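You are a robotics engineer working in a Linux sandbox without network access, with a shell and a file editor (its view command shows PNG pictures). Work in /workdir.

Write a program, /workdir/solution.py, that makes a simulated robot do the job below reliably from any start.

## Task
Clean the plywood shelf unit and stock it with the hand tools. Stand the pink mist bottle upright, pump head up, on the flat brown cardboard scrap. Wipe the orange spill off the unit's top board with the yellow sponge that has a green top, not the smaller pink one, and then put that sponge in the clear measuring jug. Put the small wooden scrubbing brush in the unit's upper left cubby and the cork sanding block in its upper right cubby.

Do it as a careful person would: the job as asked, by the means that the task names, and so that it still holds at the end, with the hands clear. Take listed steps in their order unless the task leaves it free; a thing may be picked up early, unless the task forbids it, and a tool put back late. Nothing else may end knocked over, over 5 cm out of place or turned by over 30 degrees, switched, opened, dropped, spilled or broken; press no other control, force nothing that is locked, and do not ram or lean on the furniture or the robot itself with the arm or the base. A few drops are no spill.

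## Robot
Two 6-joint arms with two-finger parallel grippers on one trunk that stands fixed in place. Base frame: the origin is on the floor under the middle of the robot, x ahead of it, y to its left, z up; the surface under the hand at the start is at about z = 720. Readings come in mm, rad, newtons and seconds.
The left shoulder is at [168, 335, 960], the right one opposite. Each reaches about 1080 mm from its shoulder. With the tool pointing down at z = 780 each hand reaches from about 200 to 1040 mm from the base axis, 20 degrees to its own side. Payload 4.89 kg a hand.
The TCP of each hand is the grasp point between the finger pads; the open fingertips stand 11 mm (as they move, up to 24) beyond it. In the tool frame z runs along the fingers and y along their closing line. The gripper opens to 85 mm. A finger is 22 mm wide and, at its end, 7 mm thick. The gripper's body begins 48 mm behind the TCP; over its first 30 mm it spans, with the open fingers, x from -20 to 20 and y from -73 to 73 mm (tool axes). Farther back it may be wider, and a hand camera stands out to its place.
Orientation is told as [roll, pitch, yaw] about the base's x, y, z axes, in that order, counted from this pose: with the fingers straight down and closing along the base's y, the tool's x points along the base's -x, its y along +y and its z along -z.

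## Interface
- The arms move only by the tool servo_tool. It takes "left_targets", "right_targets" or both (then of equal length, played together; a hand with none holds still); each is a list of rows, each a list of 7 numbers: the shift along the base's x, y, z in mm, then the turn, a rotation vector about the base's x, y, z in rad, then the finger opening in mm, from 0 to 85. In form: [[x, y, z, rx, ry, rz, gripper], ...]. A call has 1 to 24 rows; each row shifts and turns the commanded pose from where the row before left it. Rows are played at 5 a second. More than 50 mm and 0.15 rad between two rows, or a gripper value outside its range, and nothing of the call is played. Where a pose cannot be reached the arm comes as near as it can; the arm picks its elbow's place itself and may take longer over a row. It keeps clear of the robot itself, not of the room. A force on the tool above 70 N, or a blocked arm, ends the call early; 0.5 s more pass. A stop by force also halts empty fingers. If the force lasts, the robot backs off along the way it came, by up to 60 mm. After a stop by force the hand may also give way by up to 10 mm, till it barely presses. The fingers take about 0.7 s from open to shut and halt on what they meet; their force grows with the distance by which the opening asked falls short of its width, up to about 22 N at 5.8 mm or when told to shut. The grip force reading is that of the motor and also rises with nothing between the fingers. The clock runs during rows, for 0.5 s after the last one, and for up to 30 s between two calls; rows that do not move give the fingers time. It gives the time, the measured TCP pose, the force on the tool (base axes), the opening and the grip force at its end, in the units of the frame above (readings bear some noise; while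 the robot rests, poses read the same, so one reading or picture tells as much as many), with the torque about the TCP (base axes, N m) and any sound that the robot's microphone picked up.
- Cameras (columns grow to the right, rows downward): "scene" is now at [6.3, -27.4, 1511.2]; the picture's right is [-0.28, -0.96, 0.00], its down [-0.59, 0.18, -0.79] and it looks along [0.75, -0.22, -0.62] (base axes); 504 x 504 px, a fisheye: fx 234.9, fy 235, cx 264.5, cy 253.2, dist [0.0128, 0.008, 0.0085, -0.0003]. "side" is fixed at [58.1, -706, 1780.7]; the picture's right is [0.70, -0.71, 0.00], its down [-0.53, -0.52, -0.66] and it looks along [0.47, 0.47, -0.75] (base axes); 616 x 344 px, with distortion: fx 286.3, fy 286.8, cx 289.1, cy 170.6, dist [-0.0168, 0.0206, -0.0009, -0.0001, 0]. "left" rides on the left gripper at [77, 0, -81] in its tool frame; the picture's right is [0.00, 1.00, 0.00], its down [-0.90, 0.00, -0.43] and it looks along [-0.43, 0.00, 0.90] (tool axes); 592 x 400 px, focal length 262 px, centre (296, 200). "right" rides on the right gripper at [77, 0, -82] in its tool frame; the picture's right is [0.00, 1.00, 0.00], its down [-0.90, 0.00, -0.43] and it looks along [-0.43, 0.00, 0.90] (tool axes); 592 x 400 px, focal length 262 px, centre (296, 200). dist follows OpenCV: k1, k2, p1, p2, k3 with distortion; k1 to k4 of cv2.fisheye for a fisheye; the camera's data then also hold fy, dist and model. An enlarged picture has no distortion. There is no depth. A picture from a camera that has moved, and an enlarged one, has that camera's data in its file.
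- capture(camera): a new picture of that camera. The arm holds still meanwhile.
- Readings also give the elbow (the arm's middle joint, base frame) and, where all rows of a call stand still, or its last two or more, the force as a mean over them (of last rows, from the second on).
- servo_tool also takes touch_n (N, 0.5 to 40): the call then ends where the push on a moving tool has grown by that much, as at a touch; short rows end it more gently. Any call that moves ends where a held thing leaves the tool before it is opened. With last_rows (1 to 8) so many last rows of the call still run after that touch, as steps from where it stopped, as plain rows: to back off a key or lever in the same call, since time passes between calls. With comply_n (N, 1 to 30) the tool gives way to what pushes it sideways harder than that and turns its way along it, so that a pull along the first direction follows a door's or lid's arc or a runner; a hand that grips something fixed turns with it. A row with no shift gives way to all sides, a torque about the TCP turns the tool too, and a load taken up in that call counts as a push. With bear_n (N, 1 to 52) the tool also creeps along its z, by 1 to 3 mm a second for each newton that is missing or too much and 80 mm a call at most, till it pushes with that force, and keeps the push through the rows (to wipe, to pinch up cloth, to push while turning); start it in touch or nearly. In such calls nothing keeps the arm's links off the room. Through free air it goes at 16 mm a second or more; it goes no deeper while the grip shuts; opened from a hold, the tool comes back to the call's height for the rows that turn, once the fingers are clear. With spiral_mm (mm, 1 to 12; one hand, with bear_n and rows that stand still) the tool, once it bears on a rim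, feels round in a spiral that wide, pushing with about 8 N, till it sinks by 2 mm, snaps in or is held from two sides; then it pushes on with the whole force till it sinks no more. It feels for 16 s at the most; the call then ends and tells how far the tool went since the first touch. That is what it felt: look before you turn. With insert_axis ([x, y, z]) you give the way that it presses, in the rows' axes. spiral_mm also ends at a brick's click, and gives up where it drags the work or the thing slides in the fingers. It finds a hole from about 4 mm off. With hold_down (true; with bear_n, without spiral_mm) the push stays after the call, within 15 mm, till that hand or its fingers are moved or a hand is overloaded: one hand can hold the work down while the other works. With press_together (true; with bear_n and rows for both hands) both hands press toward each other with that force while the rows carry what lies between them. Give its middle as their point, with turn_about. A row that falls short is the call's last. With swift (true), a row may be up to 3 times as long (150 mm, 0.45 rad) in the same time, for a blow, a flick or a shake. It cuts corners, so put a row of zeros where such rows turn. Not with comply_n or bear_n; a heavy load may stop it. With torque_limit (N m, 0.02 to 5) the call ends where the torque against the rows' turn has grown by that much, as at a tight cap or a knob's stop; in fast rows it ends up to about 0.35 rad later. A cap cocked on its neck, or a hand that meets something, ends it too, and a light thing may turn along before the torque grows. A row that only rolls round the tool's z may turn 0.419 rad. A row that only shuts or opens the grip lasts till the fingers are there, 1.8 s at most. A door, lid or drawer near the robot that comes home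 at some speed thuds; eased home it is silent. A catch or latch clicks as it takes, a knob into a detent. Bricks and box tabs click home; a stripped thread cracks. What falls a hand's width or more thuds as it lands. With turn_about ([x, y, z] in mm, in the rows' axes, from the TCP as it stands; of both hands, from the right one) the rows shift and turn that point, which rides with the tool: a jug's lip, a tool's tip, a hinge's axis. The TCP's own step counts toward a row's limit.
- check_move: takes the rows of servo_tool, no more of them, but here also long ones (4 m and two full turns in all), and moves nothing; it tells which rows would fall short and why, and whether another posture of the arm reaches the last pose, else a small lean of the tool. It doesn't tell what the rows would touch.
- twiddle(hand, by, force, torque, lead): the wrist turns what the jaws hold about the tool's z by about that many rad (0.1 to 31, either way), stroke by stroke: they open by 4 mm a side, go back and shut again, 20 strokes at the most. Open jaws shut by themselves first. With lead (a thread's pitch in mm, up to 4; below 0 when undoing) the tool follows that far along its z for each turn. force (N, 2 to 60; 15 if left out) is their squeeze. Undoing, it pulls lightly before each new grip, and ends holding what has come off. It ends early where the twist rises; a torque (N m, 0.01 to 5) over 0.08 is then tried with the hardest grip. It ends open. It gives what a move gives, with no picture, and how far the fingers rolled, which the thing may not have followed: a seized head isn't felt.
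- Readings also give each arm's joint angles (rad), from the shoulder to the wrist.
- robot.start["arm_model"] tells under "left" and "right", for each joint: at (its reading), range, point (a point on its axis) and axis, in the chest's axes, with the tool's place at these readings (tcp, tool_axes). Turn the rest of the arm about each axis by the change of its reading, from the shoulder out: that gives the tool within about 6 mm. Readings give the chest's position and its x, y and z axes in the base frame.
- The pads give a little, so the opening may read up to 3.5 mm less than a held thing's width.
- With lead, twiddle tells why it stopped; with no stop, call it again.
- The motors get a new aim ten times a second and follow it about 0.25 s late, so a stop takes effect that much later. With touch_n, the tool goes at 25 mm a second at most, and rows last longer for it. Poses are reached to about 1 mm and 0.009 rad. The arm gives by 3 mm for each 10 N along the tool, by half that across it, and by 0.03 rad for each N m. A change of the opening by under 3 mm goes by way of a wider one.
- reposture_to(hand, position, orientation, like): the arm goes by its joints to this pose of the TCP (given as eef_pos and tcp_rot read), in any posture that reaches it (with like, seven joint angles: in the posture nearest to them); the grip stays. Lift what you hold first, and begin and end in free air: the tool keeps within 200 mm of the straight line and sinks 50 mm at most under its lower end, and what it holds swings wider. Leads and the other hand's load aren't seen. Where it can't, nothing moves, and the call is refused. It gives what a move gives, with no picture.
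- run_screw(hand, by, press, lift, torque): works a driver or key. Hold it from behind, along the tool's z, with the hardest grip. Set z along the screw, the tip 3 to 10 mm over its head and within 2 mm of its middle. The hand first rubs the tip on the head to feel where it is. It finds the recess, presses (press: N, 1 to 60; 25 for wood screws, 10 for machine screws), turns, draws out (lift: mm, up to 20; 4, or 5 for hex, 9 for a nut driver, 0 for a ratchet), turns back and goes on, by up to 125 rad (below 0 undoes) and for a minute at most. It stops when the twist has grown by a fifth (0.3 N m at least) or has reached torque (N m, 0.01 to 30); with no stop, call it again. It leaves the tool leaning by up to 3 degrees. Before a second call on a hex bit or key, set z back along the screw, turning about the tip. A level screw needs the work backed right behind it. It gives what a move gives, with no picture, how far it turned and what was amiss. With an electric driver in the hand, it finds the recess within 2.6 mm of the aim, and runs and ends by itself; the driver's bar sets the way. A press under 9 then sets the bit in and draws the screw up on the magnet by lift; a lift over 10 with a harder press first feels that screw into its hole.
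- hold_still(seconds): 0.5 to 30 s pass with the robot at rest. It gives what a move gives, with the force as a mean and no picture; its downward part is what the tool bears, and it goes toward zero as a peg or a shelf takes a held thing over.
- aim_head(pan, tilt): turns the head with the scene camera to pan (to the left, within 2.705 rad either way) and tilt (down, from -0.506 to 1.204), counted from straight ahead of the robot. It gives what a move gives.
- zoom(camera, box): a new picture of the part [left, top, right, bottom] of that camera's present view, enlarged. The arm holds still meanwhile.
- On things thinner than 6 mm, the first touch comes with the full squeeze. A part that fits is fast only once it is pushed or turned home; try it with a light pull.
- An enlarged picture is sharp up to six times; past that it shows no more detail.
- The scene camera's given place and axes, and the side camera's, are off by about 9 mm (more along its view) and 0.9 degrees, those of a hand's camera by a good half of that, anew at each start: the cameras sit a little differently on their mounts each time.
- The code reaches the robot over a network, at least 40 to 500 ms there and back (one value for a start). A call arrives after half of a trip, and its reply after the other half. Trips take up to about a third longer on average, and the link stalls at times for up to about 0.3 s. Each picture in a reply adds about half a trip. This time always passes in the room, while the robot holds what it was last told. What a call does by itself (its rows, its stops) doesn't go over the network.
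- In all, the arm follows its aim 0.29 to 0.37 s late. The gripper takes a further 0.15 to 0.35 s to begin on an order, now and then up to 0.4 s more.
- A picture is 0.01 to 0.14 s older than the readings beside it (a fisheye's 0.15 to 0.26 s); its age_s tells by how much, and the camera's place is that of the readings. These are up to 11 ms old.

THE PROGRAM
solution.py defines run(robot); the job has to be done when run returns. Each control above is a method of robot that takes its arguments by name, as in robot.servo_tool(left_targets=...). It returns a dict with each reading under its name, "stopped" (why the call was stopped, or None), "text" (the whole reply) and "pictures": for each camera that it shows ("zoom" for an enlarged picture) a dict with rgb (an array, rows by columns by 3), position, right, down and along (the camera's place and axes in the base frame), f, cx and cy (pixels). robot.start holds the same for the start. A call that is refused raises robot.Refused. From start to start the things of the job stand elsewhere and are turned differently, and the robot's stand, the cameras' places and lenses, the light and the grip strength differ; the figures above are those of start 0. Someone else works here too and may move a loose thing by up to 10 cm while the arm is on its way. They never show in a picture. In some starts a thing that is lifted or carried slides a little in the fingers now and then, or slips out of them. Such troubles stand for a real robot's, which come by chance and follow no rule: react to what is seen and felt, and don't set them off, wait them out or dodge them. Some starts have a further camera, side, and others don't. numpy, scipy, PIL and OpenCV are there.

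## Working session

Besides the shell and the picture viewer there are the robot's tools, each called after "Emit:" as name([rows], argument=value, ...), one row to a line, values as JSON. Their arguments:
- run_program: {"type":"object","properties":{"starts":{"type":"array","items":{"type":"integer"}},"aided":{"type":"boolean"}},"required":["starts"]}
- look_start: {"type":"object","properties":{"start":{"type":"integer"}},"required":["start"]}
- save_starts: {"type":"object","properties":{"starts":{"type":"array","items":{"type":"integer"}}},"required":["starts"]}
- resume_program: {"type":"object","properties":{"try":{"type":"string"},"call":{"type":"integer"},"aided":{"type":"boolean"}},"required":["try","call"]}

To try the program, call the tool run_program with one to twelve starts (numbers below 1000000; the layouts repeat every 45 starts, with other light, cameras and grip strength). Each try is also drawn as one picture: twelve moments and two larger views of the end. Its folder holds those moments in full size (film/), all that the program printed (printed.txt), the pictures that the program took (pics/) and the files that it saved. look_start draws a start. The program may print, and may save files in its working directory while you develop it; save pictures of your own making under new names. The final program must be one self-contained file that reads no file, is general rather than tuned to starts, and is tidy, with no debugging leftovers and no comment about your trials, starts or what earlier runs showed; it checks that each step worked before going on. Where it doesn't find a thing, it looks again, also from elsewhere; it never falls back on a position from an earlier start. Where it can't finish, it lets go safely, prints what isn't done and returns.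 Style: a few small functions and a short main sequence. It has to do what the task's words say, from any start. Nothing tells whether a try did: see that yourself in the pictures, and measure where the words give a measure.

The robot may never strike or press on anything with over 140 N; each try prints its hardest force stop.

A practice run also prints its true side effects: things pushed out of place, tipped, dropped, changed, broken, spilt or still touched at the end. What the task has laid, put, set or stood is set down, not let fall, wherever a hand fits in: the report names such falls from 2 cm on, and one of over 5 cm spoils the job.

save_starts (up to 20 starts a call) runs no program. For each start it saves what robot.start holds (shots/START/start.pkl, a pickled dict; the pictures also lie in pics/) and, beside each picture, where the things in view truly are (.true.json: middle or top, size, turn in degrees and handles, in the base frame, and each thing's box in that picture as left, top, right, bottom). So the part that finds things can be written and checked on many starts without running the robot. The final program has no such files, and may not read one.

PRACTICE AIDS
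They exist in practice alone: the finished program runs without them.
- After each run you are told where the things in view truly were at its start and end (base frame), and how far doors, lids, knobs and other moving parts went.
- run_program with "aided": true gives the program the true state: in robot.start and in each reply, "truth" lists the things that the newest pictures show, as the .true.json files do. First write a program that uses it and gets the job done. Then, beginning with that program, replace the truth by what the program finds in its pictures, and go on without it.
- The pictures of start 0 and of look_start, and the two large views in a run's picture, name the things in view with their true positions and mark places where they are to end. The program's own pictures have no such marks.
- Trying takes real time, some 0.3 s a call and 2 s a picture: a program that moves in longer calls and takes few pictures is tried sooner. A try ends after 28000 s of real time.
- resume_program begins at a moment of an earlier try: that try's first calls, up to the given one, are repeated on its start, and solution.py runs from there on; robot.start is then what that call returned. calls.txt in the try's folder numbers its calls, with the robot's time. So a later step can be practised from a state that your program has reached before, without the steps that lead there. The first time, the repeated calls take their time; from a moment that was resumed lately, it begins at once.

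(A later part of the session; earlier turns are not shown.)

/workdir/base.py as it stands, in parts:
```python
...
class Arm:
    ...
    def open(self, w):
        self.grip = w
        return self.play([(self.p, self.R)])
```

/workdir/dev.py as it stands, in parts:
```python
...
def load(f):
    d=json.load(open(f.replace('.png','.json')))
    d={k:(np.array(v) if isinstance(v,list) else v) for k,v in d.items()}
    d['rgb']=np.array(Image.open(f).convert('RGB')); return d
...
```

```bash
cd /workdir && ls && cat build.sh && wc -l parts/*.py
```

```text
__pycache__
base.py
build.sh
dbg.py
dev.py
exp_survey.py
main.py
mont.py
parts
pics
runs
shots
solution.py
start0
t_cal.py
t_self.py
t_unit.py
tab.py
tab2.py
#!/bin/bash
cd /workdir; python3 - <<'P'
import glob
open('main.py','w').write('\n\n'.join(open(f).read().rstrip()+'\n' for f in sorted(glob.glob('parts/*.py'))))
P
   73 parts/00_head.py
   46 parts/10_view.py
  109 parts/20_unit.py
    7 parts/30_things.py
  165 parts/40_arm.py
  159 parts/50_cell.py
  559 total
```

```bash
cd /workdir && cat parts/00_head.py parts/10_view.py parts/20_unit.py parts/30_things.py
```

```text
"""Clean the plywood shelf unit and stock it with the hand tools.

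Lengths are in mm, angles in rad, places in the robot's base frame unless a frame is named.
"""
from collections import namedtuple
from functools import lru_cache
from itertools import islice, product

import cv2
import numpy as np
from scipy.optimize import least_squares, minimize
from scipy.spatial.transform import Rotation

X, Y, Z = np.eye(3)
TABLE = 720.0


class Trouble(Exception):
    """A step could not be done."""


# ---------------------------------------------------------------- geometry

def turn(vector):
    return cv2.Rodrigues(np.asarray(vector, float))[0]


def turn_vector(axes):
    return Rotation.from_matrix(axes).as_rotvec()


def level(heading):
    return np.array([np.cos(heading), np.sin(heading), 0.0])


def bearing(vector):
    return np.arctan2(vector[1], vector[0])


def wrapped(angle, period=2 * np.pi):
    return (angle + period / 2) % period - period / 2


def grid(*values):
    """All combinations of the given values, one to a row."""
    return np.stack(np.meshgrid(*values, indexing="ij"), -1).reshape(-1, len(values)).astype(float)


class Pose(namedtuple("Pose", "at axes")):
    """A frame: its origin, and its axes as columns."""

    @classmethod
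    def flat(cls, x, y, z, heading):
        return cls(np.array([x, y, z], float), turn(Z * heading))

    @property
    def heading(self):
        return bearing(self.axes[:, 0])

    def place(self, points):
        return np.asarray(points, float) @ self.axes.T + self.at

    def local(self, points):
        return (np.asarray(points, float) - self.at) @ self.axes

    def moved(self, shift):
        return Pose(self.at + shift, self.axes)

    def then(self, other):
        return Pose(self.place(other.at), self.axes @ other.axes)

    def inverse(self):
        return Pose(-self.at @ self.axes, self.axes.T)
# ---------------------------------------------------------------- pictures

class View:
    """A picture with its camera. `mount` is the camera's shift and turn from where it is said to be."""

    def __init__(self, picture, mount):
        self.picture, self.mount = picture, mount
        self.rgb = picture["rgb"].astype(np.float32)
        self.grey = self.rgb.mean(2)
        axes = np.column_stack([picture[k] for k in ("right", "down", "along")])
        self.given = Pose(np.array(picture["position"], float), axes)

    @property
    def pose(self):
        return self.given.then(Pose(self.mount[:3], turn(self.mount[3:])))

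    def project(self, points):
        x, y, z = np.moveaxis(self.pose.local(points), -1, 0)
        lens = self.picture
        if lens.get("model") == "fisheye":
            off = np.hypot(x, y) + 1e-9
            angle = np.arctan2(off, z)
            scale = angle * np.polyval([*lens["dist"][::-1], 1], angle ** 2) / off
        else:
            scale = 1 / np.maximum(z, 1e-3)
        return np.stack([lens["cx"] - 0.5 + lens["f"] * x * scale,
                         lens["cy"] - 0.5 + lens.get("fy", lens["f"]) * y * scale], -1)

    def on_level(self, pixels, z):
        """Where the rays of these pixels of an undistorted picture meet the height z."""
        lens, pose = self.picture, self.pose
        flat = (np.asarray(pixels, float) + 0.5 - [lens["cx"], lens["cy"]]) / lens["f"]
        rays = np.concatenate([flat, np.ones_like(flat[..., :1])], -1) @ pose.axes.T
        return pose.at + rays * ((z - pose.at[2]) / rays[..., 2:])


def sample(image, pixels, outside=0.0):
    """The image's values at an array of pixels of any shape."""
    flat = np.clip(pixels, -9, 9999).reshape(-1, 2).astype(np.float32)
    padded = np.pad(flat, ((0, -len(flat) % 1024), (0, 0))).reshape(-1, 1024, 2)
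    values = cv2.remap(image, padded, None, cv2.INTER_LINEAR, borderValue=(outside,) * 4)
    return values.reshape(-1, *image.shape[2:])[:len(flat)].reshape(pixels.shape[:-1] + image.shape[2:])


def blurred(image, sigma):
    return cv2.GaussianBlur(image, (0, 0), sigma)
# ---------------------------------------------------------------- the shelf unit
# Its frame lies under the middle of its front: x into the unit, y to the left, z as in the base frame.

INNER, OUTER, DEPTH, DIVIDER = 194.0, 212.0, 285.0, (-13.5, 4.5)
SHELF, CEILING, BOARD, CROWN = 949.0, 1110.0, 1117.0, 1182.0
CUBBIES = {"left": (DIVIDER[1], INNER), "right": (-INNER, DIVIDER[0])}
UNIT_BOXES = [
    ((0, -OUTER, TABLE), (DEPTH, OUTER, SHELF)),
    ((0, INNER, TABLE), (DEPTH, OUTER, CROWN)),
    ((0, -OUTER, TABLE), (DEPTH, -INNER, CROWN)),
    ((DEPTH - 8, -OUTER, TABLE), (DEPTH, OUTER, CROWN)),
    ((0, DIVIDER[0], SHELF), (DEPTH, DIVIDER[1], CEILING)),
    ((0, -INNER, CEILING), (DEPTH, INNER, BOARD)),
    ((0, INNER - 18, CEILING - 23), (DEPTH, INNER, CEILING)),
    ((0, -INNER, CEILING - 23), (DEPTH, 18 - INNER, CEILING)),
    ((-25, -INNER, TABLE), (0, 40, TABLE + 70)),
]
# Edges of the pale plywood against something darker: the two ends, and the way to the pale side.
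UNIT_EDGES = [
    ((0, OUTER, 760), (0, OUTER, 1168), -Y), ((0, INNER, 990), (0, INNER, 1080), Y),
    ((0, INNER, 1128), (0, INNER, 1168), Y), ((0, 38, 760), (0, 38, 920), Y),
    ((0, DIVIDER[0], 957), (0, DIVIDER[0], 1102), Y), ((0, DIVIDER[1], 957), (0, DIVIDER[1], 1102), -Y),
    ((0, 12, SHELF), (0, 115, SHELF), -Z), ((0, -186, SHELF), (0, -21, SHELF), -Z),
    ((0, -186, 929), (0, 29, 929), Z), ((0, 25, BOARD), (0, 140, BOARD), -Z),
    ((0, 12, CEILING), (0, 168, CEILING), Z), ((0, -168, CEILING), (0, -21, CEILING), Z),
    ((0, 40, TABLE), (0, 204, TABLE), Z), ((281, -170, 1174), (281, 170, 1174), -Z),
    ((15, OUTER, 1175), (270, OUTER, 1175), -Y), ((15, -OUTER, CROWN), (270, -OUTER, CROWN), Y),
]


def unit_pattern():
    """Points in and around the unit, and how pale each should look."""
    parts = [(grid([0], [70, 120, 170], [770, 830, 890]), 1.0),
             (grid([0], [203], np.linspace(780, 1160, 6)), 1.0),
             (grid([0], np.linspace(-170, 170, 7), [939]), 1.0),
             (grid([0], [-4.5], [990, 1030, 1070]), 1.0),
             (grid([60, 200], [-130, 0, 130], [BOARD]), 0.5),
             (grid([60, 140], [-100, 70], [SHELF]), 0.5),
             (grid([0], [-100, -30], [900]), 0.2),
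             (grid([0], [-245, 245], np.linspace(760, 1100, 5)), 0.0),
             (grid([-60], np.linspace(-180, 180, 5), [TABLE]), 0.0),
             (grid([DEPTH], [-130, 0, 130], [CROWN + 35]), 0.0)]
    return np.vstack([p for p, _ in parts]), np.concatenate([[v] * len(p) for p, v in parts])


def match_unit(view):
    """The place of the unit that best explains the pale wood in a wide picture, and how well."""
    points, pale = unit_pattern()
    pale = (pale - pale.mean()) / np.linalg.norm(pale - pale.mean())
    wood = np.sqrt(view.grey) * np.clip(1.5 + 15 * (view.rgb[..., 0] - view.rgb[..., 2]) / (view.grey + 9), 0, 1)

    def best(places, sigma):
        cos, sin = np.cos(places[:, 2:]), np.sin(places[:, 2:])
        x = places[:, :1] + cos * points[:, 0] - sin * points[:, 1]
        y = places[:, 1:2] + sin * points[:, 0] + cos * points[:, 1]
        seen = sample(blurred(wood, sigma), view.project(np.stack([x, y, 0 * x + points[:, 2]], -1)))
        seen -= seen.mean(1, keepdims=True)
        fit = seen @ pale / (np.linalg.norm(seen, axis=1) + 3)
        return places[fit.argmax()], fit.max()

    far, way, skew = grid(np.arange(600, 1400, 25), np.arange(-1.5, 1.5, 0.025), np.arange(-0.8, 0.81, 0.16)).T
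    place, fit = best(np.column_stack([far * np.cos(way), far * np.sin(way), way + skew]), 2.5)
    for step, sigma in ((8, 1.2), (3, 0.7)):
        steps = np.arange(-5, 6) * step
        place, fit = best(place + grid(steps, steps, steps / 200), sigma)
    return place, fit


def edge_marks(view, unit, reach):
    """The unit's edges in a view, sought within `reach` mm: model points, their pixels, and the edges' normals."""
    points, along, pale = [], [], []
    for a, b, side in UNIT_EDGES:
        if a[0] == 0 or view.pose.at[2] > CROWN + 60:
            count = int(np.linalg.norm(np.subtract(b, a)) / 10)
            points += list(np.linspace(a, b, count))
            along += [np.subtract(b, a) / count / 10] * count
            pale += [side] * count
    points = np.array(points)
    pixels, ahead, aside = (view.project(unit.place(points + shift)) for shift in (0, along, pale))
    ahead, aside = ahead - pixels, aside - pixels
    normals = ahead[:, ::-1] * [1, -1] / (np.linalg.norm(ahead, axis=1, keepdims=True) + 1e-9)
    normals *= np.sign(np.sum(normals * aside, 1, keepdims=True))
    per_mm = view.picture["f"] / np.linalg.norm(unit.place(points) - view.pose.at, axis=1)
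    shifts = np.maximum(reach * per_mm, 2.0)[:, None] * np.linspace(-1, 1, 41)
    rays = pixels[:, None] + shifts[..., None] * normals[:, None]
    grey = blurred(view.grey, 0.7)
    rise = sample(grey, rays + 0.7 * normals[:, None], np.nan) - sample(grey, rays - 0.7 * normals[:, None], np.nan)
    peak = np.nan_to_num(rise).argmax(1)
    good = np.isfinite(rise).all(1) & (peak % 40 > 0) & (np.nan_to_num(rise).max(1) > 10)
    return points[good], rays[np.arange(len(peak)), peak][good], normals[good]


def fit_unit(views, place, mounts):
    """Fit the unit's place and the cameras' mounts (changed in place) to the unit's edges in all views."""
    spread = np.array([6, 6, 6, 0.012, 0.012, 0.012])

    def misses(values):
        for mount, value in zip(mounts, values[3:].reshape(-1, 6)):
            mount[:] = value * spread
        unit = Pose.flat(values[0], values[1], 0, values[2] / 200)
        return np.concatenate([np.sum((view.project(unit.place(points)) - pixels) * normals, 1)
                               for view, (points, pixels, normals) in zip(views, marks)] + [values[3:] * 0.8])

    values = np.concatenate([place * [1, 1, 200], *[mount / spread for mount in mounts]])
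    for reach, slack in ((16, 3), (9, 1.5), (5, 1), (3, 0.7)):
        marks = [edge_marks(view, Pose.flat(values[0], values[1], 0, values[2] / 200), reach) for view in views]
        values = least_squares(misses, values, loss="soft_l1", f_scale=slack, max_nfev=15).x
    agreeing = np.abs(misses(values)[:-6 * len(mounts)][-len(marks[-1][0]):]) < 1.5
    return values[:3] / [1, 1, 200], int(agreeing.sum())
# ---------------------------------------------------------------- the loose things

SIZES = {"bottle": (101, 35, 35), "cardboard": (110, 70, 4), "sponge": (92, 62, 31), "jug": (120, 120, 145),
         "brush": (95, 36, 34), "block": (110, 62, 30)}
PARTS = {name: [(name, (0, 0, 0), size)] for name, size in SIZES.items()}
PARTS["bottle"] += [("collar", (-58, 0, 0), (16, 22, 22)), ("button", (-77, 0, 0), (20, 15, 15))]
PARTS["jug"] = [("jug", (0, 0, 0), (190, 190, 145))]
```

```bash
cd /workdir && cat parts/40_arm.py parts/50_cell.py exp_survey.py dbg.py dev.py
```

```text
# ---------------------------------------------------------------- the arms

UPPER_ARM, FOREARM, WRIST_ASIDE, WRIST_AHEAD, TOOL = 425.0, 392.0, 134.0, 100.0, 242.0
FINGERS_DOWN = np.diag([-1.0, 1.0, -1.0])
CAMERA, GAZE = np.array([77.0, 0.0, -81.0]), np.array([-0.26, 0.0, 0.966])
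REST = np.array([-0.2, -0.55, 0.85, 1.3, np.pi / 2, 0.0])
TRUNK = [(Pose.flat(0, 0, 1200, 0), np.array([55, 55, 400])), (Pose.flat(0, 0, 755, 0), np.array([160, 560, 45]))]


def tool_axes(heading, lean, camera_over=True):
    """Fingers that lean from straight down toward a heading and close on a level line."""
    return turn(Z * heading) @ turn(-Y * lean) @ turn(Z * np.pi * camera_over) @ FINGERS_DOWN


def fingertip(opening):
    """How far the fingertips stand beyond the TCP."""
    return np.sqrt(57.5 ** 2 - (opening / 2 - 5.7) ** 2) - 33


@lru_cache
def hand_balls(opening):
    """Balls (x, y, z, radius) that fill the gripper and its camera, in the tool frame."""
    half, tip = opening / 2, fingertip(opening)
    knuckle = (half + 25.5, tip - 51)
    links = [((half + 4, tip - 4), (half + 4, tip - 32), 7.5, 4), ((half + 8.5, tip - 11), (half + 9, tip - 38), 5, 5),
             ((half + 10, tip - 40), knuckle, 7, 6.5), (knuckle, (62, -80), 7, 7),
             ((half + 7.5, tip - 44), (13, -77), 13, 6.5), ((8, -62), (48, -82), 2, 13)]
    balls = [(x, side * y, z, radius) for start, end, wide, radius in links
             for y, z in np.linspace(start, end, 5) for x in (-wide, wide) for side in (-1, 1)]
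    balls += [(0, 0, z, 40) for z in (-112, -135, -160, -190)] + [(55, 0, -110, 12)]
    balls += [(x, y, z, 17) for y in (-7, 7) for x, z in ((-42, -90), (-42, -105), (81.5, -92))]
    return np.array(balls, float)


def gaps(balls, boxes):
    """Each ball's distance from the nearest of the boxes (pose, half size); below zero inside one."""
    middles, axes, halves = map(np.array, zip(*[(pose.at, pose.axes, half) for pose, half in boxes]))
    beyond = np.abs((balls[:, :3] - middles[:, None]) @ axes) - halves[:, None]
    apart = np.sqrt((np.maximum(beyond, 0) ** 2).sum(-1)) + np.minimum(beyond.max(-1), 0)
    return apart.min(0) - balls[:, 3]


def ball_gap(some, others):
    apart = np.linalg.norm(some[:, None, :3] - others[:, :3], axis=-1)
    return (apart - some[:, None, 3] - others[:, 3]).min()


def placed(pose, balls):
    return np.column_stack([pose.place(balls[:, :3]), balls[:, 3]])


class Arm:
    """One arm: its kinematics, its latest readings and its plain moves."""

    def __init__(self, robot, name):
        model = robot.start["arm_model"][name]
        self.robot, self.name, self.side = robot, name, 1 if name == "right" else -1
        self.base = np.add(model["point"][0], robot.start["chest position"])
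        self.limits = np.delete(model["range"], 2, 0) + [0.03, -0.03]
        self.grip, self.load = 85.0, np.zeros((0, 4))
        self.foot = np.array([[*(self.base - Z * drop), 80] for drop in (0, 90)])
        tool, links = self.frames(REST)
        self.resting_balls = np.vstack([links, self.foot, [[*tool.place([0, 0, z]), 90] for z in (-40, -130)]])
        self.note(robot.start)

    def note(self, reply):
        axes = Rotation.from_euler("xyz", reply[self.name + "_tcp_rot"]).as_matrix() @ FINGERS_DOWN
        self.pose = Pose(np.array(reply[self.name + "_eef_pos"]), axes)
        self.joints = np.delete(reply[self.name + "_joint angles"], 2)
        self.opening, self.force = reply[self.name + "_opening"], np.array(reply[self.name + "_ft_force"])
        return reply

    def frames(self, joints):
        """The tool's pose and the balls that fill the arm's links."""
        pan, shoulder, elbow, nod, tip, roll = joints
        ahead = level(self.side * pan)
        left = np.array([-ahead[1], ahead[0], 0.0])

        def tilted(angle):
            return np.cos(angle) * Z + np.sin(angle) * ahead

        inward, link = self.side * left, tilted(shoulder + elbow - nod + np.pi / 2)
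        bend = self.base + UPPER_ARM * tilted(shoulder)
        end = bend + FOREARM * tilted(shoulder + elbow)
        wrist = end + WRIST_ASIDE * inward + WRIST_AHEAD * link
        z = inward * np.cos(tip) - tilted(shoulder + elbow - nod) * np.sin(tip)
        x = -link * np.cos(roll) - np.cross(z, link) * np.sin(self.side * roll)
        balls = np.array([(*(a + (b - a) * step / (count - 1)), radius) for a, b, count, radius in (
            (self.base + 138 * inward, bend + 138 * inward, 5, 62), (bend, end, 7, 48), (end, end + 134 * inward, 3, 48),
            (wrist - 125 * link, wrist, 3, 45), (wrist, wrist - 20 * z, 2, 45)) for step in range(count)])
        return Pose(wrist + TOOL * z, np.column_stack([x, np.cross(z, x), z])), balls

    def solve(self, pose):
        """The joint angles for a tool pose, elbow up, or None."""
        x, _, z = pose.axes.T
        wrist = pose.at - TOOL * z - self.base
        far = np.hypot(*wrist[:2])
        if far < WRIST_ASIDE + 60:
            return None
        heading = bearing(wrist) - self.side * np.arcsin(WRIST_ASIDE / far)
        ahead, slope = level(heading), np.arctan2(-z @ level(heading), -z[2])
        link = np.cos(slope) * ahead - np.sin(slope) * Z
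        out, up = (wrist - WRIST_AHEAD * link) @ ahead, wrist[2] - WRIST_AHEAD * link[2]
        cosine = (out ** 2 + up ** 2 - UPPER_ARM ** 2 - FOREARM ** 2) / (2 * UPPER_ARM * FOREARM)
        if abs(cosine) > 0.975:
            return None
        elbow = np.arccos(cosine)
        shoulder = np.arctan2(out, up) - np.arctan2(FOREARM * np.sin(elbow), UPPER_ARM + FOREARM * cosine)
        joints = np.array([self.side * heading, shoulder, elbow, shoulder + elbow - slope,
                           np.arccos(self.side * z @ level(heading + np.pi / 2)),
                           self.side * np.arctan2(-x @ np.cross(z, link), -x @ link)])
        inside = np.all((joints > self.limits[:, 0]) & (joints < self.limits[:, 1])) and np.sin(joints[4]) > 0.3
        return joints if inside else None

    def rows(self, poses):
        return {self.name + "_targets": [[*map(float, [*(b.at - a.at), *turn_vector(b.axes @ a.axes.T)]), float(self.grip)]
                                         for a, b in zip([self.pose] + poses, poses)]}

    def play(self, poses, **options):
        """Lead the tool through the poses, a row each; tells why it stopped early, if it did."""
        while poses:
            poses = between(self.pose, poses[0], 48) + poses[1:]
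            reply = self.note(self.robot.servo_tool(**self.rows(poses[:24]), **options))
            if reply["stopped"] or "out of reach" in reply["text"]:
                return reply["stopped"] or "out of reach"
            poses = poses[24:]
        return None

    def line(self, *goals, step=25, rest=1, **options):
        """Go straight from goal to goal."""
        poses = [self.pose]
        for goal in goals:
            poses += between(poses[-1], goal, step)
        return self.play(poses[1:] + poses[-1:] * rest, **options)

    def poses_on(self, route, step):
        """The rows' poses along a route of joint angles, easing in and out of every call."""
        fine = np.vstack([np.linspace(a, b, 40) for a, b in zip([self.joints] + route, route)])
        poses = [self.frames(joints)[0] for joints in fine]
        run = np.cumsum([0] + [rows_needed(a, b, step) for a, b in zip(poses, poses[1:])])
        calls, left = divmod(int(run[-1]) + 1, 21)
        steps = np.concatenate([[0.3, 0.7, *[1] * max(count - 2, 0), 0.7, 0.3, 0] for count in [21] * calls + [left]])
        marks = np.interp(np.cumsum(steps) / steps.sum() * run[-1], run, np.arange(len(fine)))
        return [self.frames([np.interp(m, np.arange(len(fine)), c) for c in fine.T])[0] for m in marks]

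    def can_follow(self, poses):
        some = poses[::-1][::len(poses) // 24 + 1][::-1]
        try:
            return "fall short" not in self.robot.check_move(**self.rows(some))["text"]
        except self.robot.Refused:
            return True

        self.grip = opening
        self.play([self.pose] * 5)


def rows_needed(a, b, step):
    return max(np.linalg.norm(b.at - a.at) / step, np.linalg.norm(turn_vector(b.axes @ a.axes.T)) / (step * 0.003))


def between(a, b, step):
    """Poses on the straight way from a to b, without a."""
    count, rotation = int(rows_needed(a, b, step)) + 1, turn_vector(b.axes @ a.axes.T)
    return [Pose(a.at + (b.at - a.at) * t, turn(rotation * t) @ a.axes) for t in np.arange(1, count + 1) / count]
# ---------------------------------------------------------------- the work cell: what is known, and safe travel

CRUISE = TABLE + 150


class Cell:
    """The robot and what it has seen so far."""

    def __init__(self, robot):
        self.robot = robot
        self.arms = [Arm(robot, "left"), Arm(robot, "right")]
        self.mounts = {camera: np.zeros(6) for camera in ("scene", "left", "right")}
        self.unit, self.unit_views, self.things = None, [], {}
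        self.random = np.random.default_rng(0)

    def look(self, camera):
        return View(self.robot.capture(camera=camera)["pictures"][camera], self.mounts[camera])

    def enlarge(self, camera, view, points):
        """An enlarged picture of that part of the camera's present view which holds the points."""
        pixels, (height, width) = view.project(points), view.grey.shape
        corners = np.clip([pixels.min(0) - 8, pixels.max(0) + 8], 0, [width - 1, height - 1])
        reply = self.robot.zoom(camera=camera, box=[int(value) for value in corners.ravel()])
        return View(reply["pictures"]["zoom"], self.mounts[camera])

    def obstacles(self, but=()):
        boxes = [(self.unit.then(Pose(np.add(low, high) / 2, np.eye(3))), np.subtract(high, low) / 2)
                 for low, high in UNIT_BOXES]
        for name, pose in self.things.items():
            boxes += [(pose.then(Pose(np.array(at, float), np.eye(3))), np.array(size) / 2)
                      for part, at, size in PARTS[name] if part not in but]
        return boxes + TRUNK

    def other(self, arm):
        return self.arms[arm is self.arms[0]]

    def clearance(self, arm, joints, balls, boxes, floor=TABLE):
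        """The least gap between the room and an arm whose tool is filled by `balls`; links keep more distance."""
        tool, links = arm.frames(joints)
        hand = placed(tool, balls)
        bulk = np.vstack([hand[hand[:, 3] > 12], links[12:]])
        wrist_out = (links[-2, :3] - arm.base) @ level(arm.side * joints[0])
        return min(gaps(hand, boxes).min(), (hand[:, 2] - hand[:, 3]).min() - floor, wrist_out - 110,
                   gaps(links, boxes).min() - 12, (links[5:, 2] - links[5:, 3]).min() - max(floor, TABLE + 45),
                   ball_gap(bulk[:-8], links[5:12]) - 28, ball_gap(bulk, np.vstack([links[:5], arm.foot])) - 32,
                   ball_gap(np.vstack([bulk, links[:12]]), self.other(arm).resting_balls) - 30)

    def room_along(self, arm, poses, balls, boxes, step=20):
        """The least clearance on the straight way through the poses; -inf if the arm can't follow it."""
        least, last = np.inf, None
        for pose in poses[:1] + [pose for a, b in zip(poses, poses[1:]) for pose in between(a, b, step)]:
            joints = arm.solve(pose)
            if joints is None or last is not None and np.abs(joints - last).max() > 0.6:
                return -np.inf
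            least, last = min(least, self.clearance(arm, joints, balls, boxes)), joints
            if least < 0:
                break
        return least

    def routes(self, arm, goal):
        """Lists of joint angles that lead to the goal well clear of everything."""
        balls, boxes = np.vstack([hand_balls(85), arm.load]), self.obstacles()
        ends = [(arm.frames(joints)[0].at, self.clearance(arm, joints, balls, boxes, CRUISE))
                for joints in (arm.joints, goal)]

        def clear(joints):
            at = arm.frames(joints)[0].at
            needed = min(25, *[gap - 3 + 0.15 * np.linalg.norm(at - end) for end, gap in ends])
            return self.clearance(arm, joints, balls, boxes, CRUISE) > needed

        def free(a, b):
            count = int(np.abs((b - a) * [25, 25, 18, 10, 8, 4]).sum()) + 2
            return all(clear(a + (b - a) * t) for t in self.random.permutation(np.linspace(0, 1, count)))

        if free(arm.joints, goal):
            yield [goal]
        for spread in np.linspace(0.1, 1.0, 500):
            vias = [np.clip(joints + spread * (self.random.normal(0, 0.5, 6) - 0.5 * np.eye(6)[1]),
                            np.maximum(arm.limits[:, 0], [-2, -0.7, 0.4, 0, 0.5, -3]),
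                            np.minimum(arm.limits[:, 1], [2, 1.3, 2.5, 4, 2.6, 3]))
                    for joints in ([(arm.joints + goal) / 2] if self.random.random() < 0.6 else [arm.joints, goal])]
            if all(map(clear, vias)) and all(map(free, [arm.joints] + vias, vias + [goal])):
                yield vias + [goal]

    def travel(self, arm, goal):
        """Bring an arm to a pose or to joint angles, with the other arm out of the way."""
        other = self.other(arm)
        if np.abs(other.joints - REST).max() > 0.1 and goal is not REST:
            self.travel(other, REST)
        joints = arm.solve(goal) if isinstance(goal, Pose) else goal
        for route in islice(self.routes(arm, joints), 0 if joints is None else 6):
            poses = arm.poses_on(route, 35 if len(arm.load) else 45)
            if arm.can_follow(poses):
                stopped = arm.play(poses)
                if stopped or np.abs(arm.joints - joints).max() > 0.15:
                    raise Trouble(f"the {arm.name} arm didn't arrive ({stopped})")
                return
        raise Trouble(f"the {arm.name} arm has no free way")

    def vantages(self, arm, target, distances, headings, leans, camera_over=(False,), floor=CRUISE):
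        """Clear poses from which the arm's camera looks at a target; the earlier values given are preferred."""
        balls, boxes = np.vstack([hand_balls(85), arm.load]), self.obstacles()
        for choice in ranked(distances, headings, leans, camera_over):
            axes = tool_axes(*choice[1:])
            pose = Pose(target - axes @ (choice[0] * GAZE + CAMERA), axes)
            joints = arm.solve(pose)
            if joints is not None and self.clearance(arm, joints, balls, boxes, floor) > 20:
                yield pose


def ranked(*options):
    """All combinations of the options, those with early entries first."""
    picks = sorted(product(*[range(len(values)) for values in options]), key=sum)
    return [[values[k] for values, k in zip(options, pick)] for pick in picks]


def either_way(middle, step, count):
    return [middle] + [middle + side * step * k for k in range(1, count + 1) for side in (1, -1)]


# ---------------------------------------------------------------- getting to know the cell

def note_unit(cell, view):
    """Refine the unit's place and the cameras' mounts with one more view of it; tells whether the view agrees."""
    place = np.array([*cell.unit.at[:2], cell.unit.heading])
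    place, agreeing = fit_unit(cell.unit_views + [view], place, list(cell.mounts.values()))
    if agreeing < 40:
        return False
    cell.unit_views.append(view)
    cell.unit = Pose.flat(*place[:2], 0, place[2])
    return True


def find_unit(cell):
    """Lift both arms out of the head camera's sight and find the shelf unit with it."""
    for arm in cell.arms:
        arm.play(arm.poses_on([REST], 45))
    pan = bearing(match_unit(cell.look("scene"))[0])
    for shift in either_way(0, 0.6, 2):
        cell.robot.aim_head(pan=float(pan + shift), tilt=0.6)
        cell.robot.hold_still(seconds=0.5)
        view = cell.look("scene")
        place, fit = match_unit(view)
        cell.unit = Pose.flat(*place[:2], 0, place[2])
        corners = cell.unit.place(grid([0, DEPTH], [-OUTER, OUTER], [TABLE, CROWN]))
        if fit > 0.7 and note_unit(cell, cell.enlarge("scene", view, corners)):
            return
    raise Trouble("the shelf unit wasn't found")


def measure_unit(cell, arm):
    """Look at the unit with the hand's camera from two sides of the hand, which also tells how that camera sits."""
    target = cell.unit.place([0, 0, 990])
    facing = cell.unit.heading + 0.6 * wrapped(bearing(target - arm.base) - cell.unit.heading)
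    for leans, camera_over in (((1.3, 1.15, 1.0), True), ((0.8, 0.65, 0.95, 0.5), False)):
        for pose in cell.vantages(arm, target, (400, 340, 480, 580, 700), either_way(facing, 0.22, 3), leans, [camera_over]):
            cell.travel(arm, pose)
            note_unit(cell, cell.look(arm.name))
            break
import sys, time; sys.path.insert(0,'/workdir')
from main import *
import pickle; from dbg import Spy
def run(robot):
    robot=Spy(robot); cell=Cell(robot); t=time.process_time()
    find_unit(cell); print('unit',cell.unit.at,cell.unit.heading)
    rec=[]
    def keep(tag,cam,reply): rec.append(dict(tag=tag,cam=cam,pic=list(reply['pictures'].values())[0],truth=reply.get('truth')))
    v=cell.look('scene')
    for side in (1,-1):
        px=v.project(cell.unit.place(grid([-580,-80],[-60*side,600*side],[TABLE]))); c=np.clip([px.min(0),px.max(0)],0,503)
        keep('head','scene',robot.zoom(camera='scene',box=[int(x) for x in c.ravel()]))
    for arm in cell.arms:
        measure_unit(cell,arm); print(arm.name,len(cell.unit_views),cell.unit.at,cell.unit.heading)
        for vv in (0,-arm.side*330):
            tgt=cell.unit.place([-330,vv,TABLE])
            for pose in cell.vantages(arm,tgt,(520,450,600),either_way(cell.unit.heading,.3,3),(.26,.45,.1,.65)):
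                cell.travel(arm,pose); keep('top',arm.name,robot.capture(camera=arm.name)); break
            else: print('no vantage',arm.name,vv)
    print({k:np.round(m*[1,1,1,57,57,57],1).tolist() for k,m in cell.mounts.items()}, time.process_time()-t)
    pickle.dump(dict(rec=rec,mounts=cell.mounts,unit=tuple(cell.unit)),open('rec.pkl','wb'))
class Spy:
    """wraps the robot: prints remarks in replies that are not plain readings"""
    def __init__(self, robot): self._r=robot; self.start=robot.start; self.Refused=robot.Refused; self.n=0; self.truth={}; self._t(robot.start)
    def _t(self,r):
        for t in r.get('truth') or []: self.truth[t['name']]=t
    def __getattr__(self, name):
        f=getattr(self._r,name)
        def call(**kw):
            r=f(**kw); self.n+=1; self.last=r; self._t(r)
            odd=[l for l in r['text'].split('\n') if l and not l.startswith(('clock','left_','right_','chest','head pan','left joints','right joints'))]
            if name=='servo_tool' and (odd or r['stopped']): print('  [%d] %s | %s'%(self.n,r['stopped'],' / '.join(odd)[:330]))
            return r
        return call
import json, glob, numpy as np, cv2
from PIL import Image
def load(f):
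    d=json.load(open(f.replace('.png','.json')))
    d={k:(np.array(v) if isinstance(v,list) else v) for k,v in d.items()}
    d['rgb']=np.array(Image.open(f).convert('RGB')); return d
def proj(p,P):
    d=np.asarray(P,float)-p['position']; x,y,z=d@p['right'],d@p['down'],d@p['along']
    if p.get('model')=='fisheye':
        r=np.hypot(x,y); t=np.arctan2(r,z); k=p['dist']; td=t*(1+k[0]*t**2+k[1]*t**4+k[2]*t**6+k[3]*t**8)
        return np.stack([p['cx']+p['f']*td*x/r,p['cy']+p['fy']*td*y/r],-1)
    return np.stack([p['cx']+p['f']*x/z,p['cy']+p['f']*y/z],-1)
def rect(p,o,u,v,nu,nv):
    P=np.asarray(o,float)+np.arange(nu)[None,:,None]*np.asarray(u,float)+np.arange(nv)[:,None,None]*np.asarray(v,float)
    m=proj(p,P).astype(np.float32)-0.5
    return cv2.remap(p['rgb'],m[...,0],m[...,1],cv2.INTER_CUBIC)
def save(a,f='/tmp/m.png'): Image.fromarray(np.ascontiguousarray(a)).save(f)
def overlay(view, segs, scale=2, color=(0,255,0), img=None):
    a=cv2.resize(view.picture['rgb'],None,fx=scale,fy=scale,interpolation=cv2.INTER_CUBIC) if img is None else img
    for s in segs:
        s=np.array(s,float)
        P=np.linspace(s[0],s[1],12) if len(s)==2 else s
        px=((view.project(P)+.5)*scale-.5)
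        cv2.polylines(a,[np.round(np.clip(px,-5000,5000)*8).astype(np.int32)],False,color,1,cv2.LINE_AA,3)
    return a
```

View /workdir/start0/pics/000_scene.png

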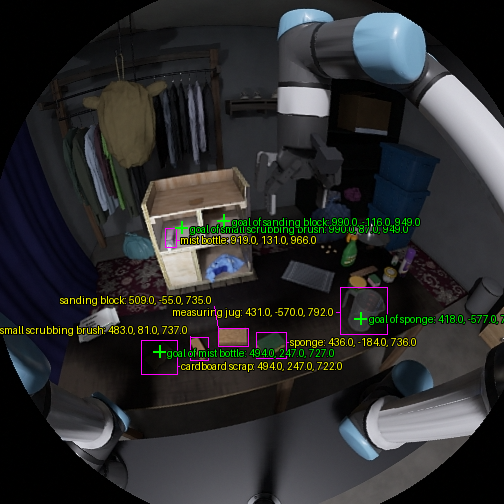

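View /workdir/start0/pics/000_side.png

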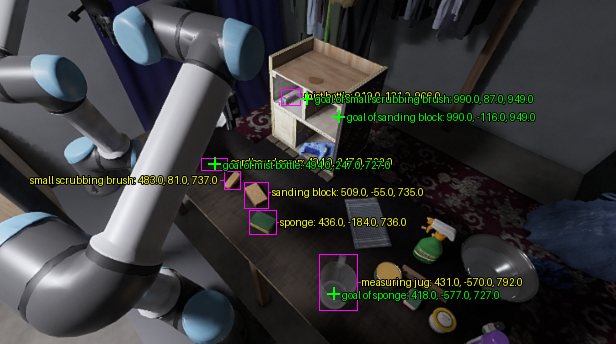

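```bash
cd /workdir && cat tab2.py t_unit.py t_cal.py mont.py && python3 -c "
import pickle,numpy as np
s=pickle.load(open('shots/0/start.pkl','rb'))
print(s['arm_model'])
" && ls shots/0 shots/0/pics runs && cat shots/0/pics/*scene*.true.json | head -c 3000; nproc
```

```text
import pickle, json, glob, sys, numpy as np
def truth(n):
    T={}
    for f in glob.glob(f'shots/{n}/pics/*.true.json'):
        for t in json.load(open(f))['things']: T[t['name']]=t
    return T
if __name__=='__main__':
  names=set()
  for n in range(45):
    try: s=pickle.load(open(f'shots/{n}/start.pkl','rb'))
    except: continue
    T=truth(n); names|=set(T)
    def c(k):
        t=T.get(k)
        if not t: return '   -   '
        p=t.get('centre') or t.get('top'); return '(%4d,%4d)'%(p[0],p[1])
    print('%2d'%n,'ULC',c('upper left cubby'),T.get('upper left cubby',{}).get('yaw'),'URC',c('upper right cubby'),'bot',c('mist bottle'),'card',c('cardboard scrap'),'sp',c('sponge'),'jug',c('measuring jug'),'br',c('small scrubbing brush'),'blk',c('sanding block'),len(s['pictures']))
  print(names)
from main import *
from dev import *
import time, pickle
from tab2 import truth
def true_unit(T):
    c=T['upper left cubby']; h=np.radians(c['yaw']+90)
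    return np.array([*Pose.flat(*c['top'][:2],0,h).place([-140,-100,0])[:2],h])
if __name__=='__main__':
  for n in range(30):
    s=pickle.load(open(f'shots/{n}/start.pkl','rb'))
    t=time.time(); pl,fit=match_unit(View(s['pictures']['scene'],np.zeros(6)))
    print(n,np.round((pl-true_unit(truth(n)))*[1,1,57.3],1),round(float(fit),2),round(time.time()-t,1),end=' | ' if n%2==0 else '\n')
  d='runs/006_start0/pics/'
  m=np.zeros(6); views=[View(load(d+f+'_left.png'),m) for f in ['006','009','013','017','020','024','028','032','037'] if glob.glob(d+f+'_left.png')]
  t=time.time(); pl,n=fit_unit(views,np.array([855.,-10,.01]),[m]); print(pl,n,m,time.time()-t)
  U=Pose.flat(pl[0],pl[1],0,pl[2])
  for a,b,side in UNIT_EDGES:
    out=[]
    for v in views:
        P,px,nr=edge_marks(v,U,4)
        k=np.linalg.norm(np.cross(P-a,np.subtract(b,a)),axis=1)/np.linalg.norm(np.subtract(b,a))<.1
        k&=((P-a)@np.subtract(b,a)>=-1)&((P-b)@np.subtract(b,a)<=1)
        r=np.sum((px-v.project(U.place(P)))*nr,1)*np.linalg.norm(U.place(P)-v.pose.at,axis=1)/262
        out.append('%5.1f'%np.median(r[k]) if k.sum()>3 else '    .')
    print(a,side,' '.join(out))
from t_unit import *
import sys
for d in sorted(glob.glob(f'runs/{sys.argv[1]}_*'),key=lambda s:int(s.split('start')[1])):
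    n=int(d.split('start')[1])
    try: r=pickle.load(open(d+'/rec.pkl','rb'))
    except: print(n,'none'); continue
    U=Pose(*r['unit']); t=true_unit(truth(n)); T=Pose.flat(t[0],t[1],0,t[2])
    u0=[float(x) for x in open(d+'/printed.txt').read().split('unit [')[1].split('\n')[0].replace(']','').split()]
    print(n,'final',T.local(U.at)[:2].round(1),round(np.degrees(U.heading-t[2]),2),' head only',T.local(u0[:3])[:2].round(),round(np.degrees(u0[3]-t[2]),1))
import sys, glob
from PIL import Image, ImageDraw
def mont(files, out='/tmp/m.png', cols=3, w=640, gamma=1.0, label=True):
    ims=[Image.open(f).convert('RGB') if isinstance(f,str) else Image.fromarray(f) for f in files]
    ims=[im.resize((w,int(im.height*w/im.width)),Image.LANCZOS) for im in ims]
    if gamma!=1: ims=[im.point(lambda v:255*(v/255)**gamma) for im in ims]
    rows=[ims[i:i+cols] for i in range(0,len(ims),cols)]
    H=sum(max(i.height for i in r) for r in rows)
    W=Image.new('RGB',(w*cols,H)); y=0;k=0
    for r in rows:
        for j,im in enumerate(r):
            W.paste(im,(j*w,y))
            if label: ImageDraw.Draw(W).text((j*w+3,y+3),files[k].split('/')[-1] if isinstance(files[k],str) else str(k),fill=(255,255,0))
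            k+=1
        y+=max(i.height for i in r)
    W.save(out)
if __name__=='__main__':
    import argparse
    a=argparse.ArgumentParser(); a.add_argument('f',nargs='+'); a.add_argument('-c',type=int,default=3); a.add_argument('-w',type=int,default=640); a.add_argument('-g',type=float,default=1.0); a.add_argument('-o',default='/tmp/m.png')
    a=a.parse_args(); mont(a.f,a.o,a.c,a.w,a.g)
{'left': {'at': [-0.90426, -0.29688, 0.0, 1.48021, 1.18351, 1.5708, -0.90426], 'range': [[-2.96706, 2.96706], [-1.65806, 1.95477], [0.0, 0.0], [0.03491, 2.86234], [-1.15192, 4.76475], [-2.96706, 2.96706], [-3.05433, 3.05433]], 'point': [[60.0, 420.0, 0.0], [168.5, 334.7, 0.0], [168.5, 334.7, 0.0], [-11.4, 318.0, 406.4], [213.0, 603.2, 554.5], [312.9, 524.7, 554.5], [374.7, 603.3, 454.5]], 'axis': [[0.0, 0.0, -1.0], [-0.786, 0.6183, 0.0], [0.0, 0.0, 0.0], [-0.786, 0.6183, 0.0], [0.786, -0.6183, 0.0], [0.6183, 0.786, 0.0001], [-0.0001, -0.0001, 1.0]], 'slides': [False, False, False, False, False, False, False], 'tcp': [374.7, 603.3, 312.5], 'tool_axes': [[-1.0, 0.0, -0.0001], [0.0, 1.0, 0.0001], [0.0001, 0.0001, -1.0]]}, 'right': {'at': [0.31329, -0.22131, 0.0, 1.22068, 0.9992, 1.5708, 0.31346], 'range': [[-2.96706, 2.96706], [-1.65806, 1.95477], [0.0, 0.0], [0.03491, 2.86234], [-1.15192, 4.76475], [-2.96706, 2.96706], [-3.05433, 3.05433]], 'point': [[60.0, -420.0, 0.0], [17.5, -288.7, 0.0], [17.5, -288.7, 0.0], [-30.9, -442.1, 414.6], [282.7, -340.5, 626.7], [243.6, -219.7, 626.7], [338.7, -188.9, 526.7]], 'axis': [[0.0, 0.0, 1.0], [-0.3081, 0.9514, 0.0], [0.0, 0.0, 0.0], [-0.3081, 0.9514, 0.0], [0.3081, -0.9514, 0.0], [-0.9514, -0.3081, 0.0], [0.0, 0.0001, -1.0]], 'slides': [False, False, False, False, False, False, False], 'tcp': [338.7, -188.9, 384.6], 'tool_axes': [[-1.0, 0.0002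, 0.0], [0.0002, 1.0, 0.0001], [0.0, 0.0001, -1.0]]}}
runs:
003_start0
004_start0
005_start0
006_start0
007_start0
008_start0
009_start0
009_start27
009_start4
009_start5
010_start27
011_start0
012_start1
012_start11
012_start16
012_start2
012_start20
012_start23
012_start27
012_start3
012_start4
012_start5
012_start6
012_start7

shots/0:
pics
start.pkl

shots/0/pics:
000_left.json
000_left.png
000_left.true.json
000_right.json
000_right.png
000_right.true.json
000_scene.json
000_scene.png
000_scene.true.json
000_side.json
000_side.png
000_side.true.json
{"time_s": 0.0, "things": [{"name": "mist bottle", "centre": [919.0, 131.0, 966.0], "size": [35.0, 35.0, 108.0], "yaw": -91.0, "tilt": 90, "foot_top_z": [949.0, 984.0], "box": [165, 228, 176, 247]}, {"name": "cardboard scrap", "centre": [494.0, 247.0, 722.0], "size": [110.0, 70.0, 4.0], "yaw": -51.0, "tilt": 0, "foot_top_z": [720.0, 724.0], "box": [141, 340, 177, 374]}, {"name": "sponge", "centre": [436.0, -184.0, 736.0], "corners": [[477.0, -219.0, 723.0], [453.0, -133.0, 723.0], [395.0, -149.0, 723.0], [419.0, -235.0, 737.0]], "top_z": 752.0, "box": [256, 332, 286, 358]}, {"name": "measuring jug", "centre": [431.0, -570.0, 792.0], "size": [173.0, 120.0, 145.0], "yaw": 27.0, "tilt": 0, "foot_top_z": [720.0, 865.0], "handles": [[502.0, -533.0, 800.0]], "box": [340, 287, 387, 334]}, {"name": "small scrubbing brush", "centre": [483.0, 81.0, 737.0], "size": [95.0, 36.0, 34.0], "yaw": -161.0, "tilt": 0, "foot_top_z": [720.0, 754.0], "box": [190, 337, 208, 360]}, {"name": "upper left cubby", "top": [990.0, 87.0, 949.0], "size": [182.0, 272.0], "yaw": -90.0}, {"name": "sanding block", "centre": [509.0, -55.0, 735.0], "size": [110.0, 62.0, 30.0], "yaw": -103.0, "tilt": 0, "foot_top_z": [720.0, 750.0], "box": [218, 328, 248, 346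]}, {"name": "upper right cubby", "top": [990.0, -116.0, 949.0], "size": [173.0, 272.0], "yaw": -90.0}]}2
```

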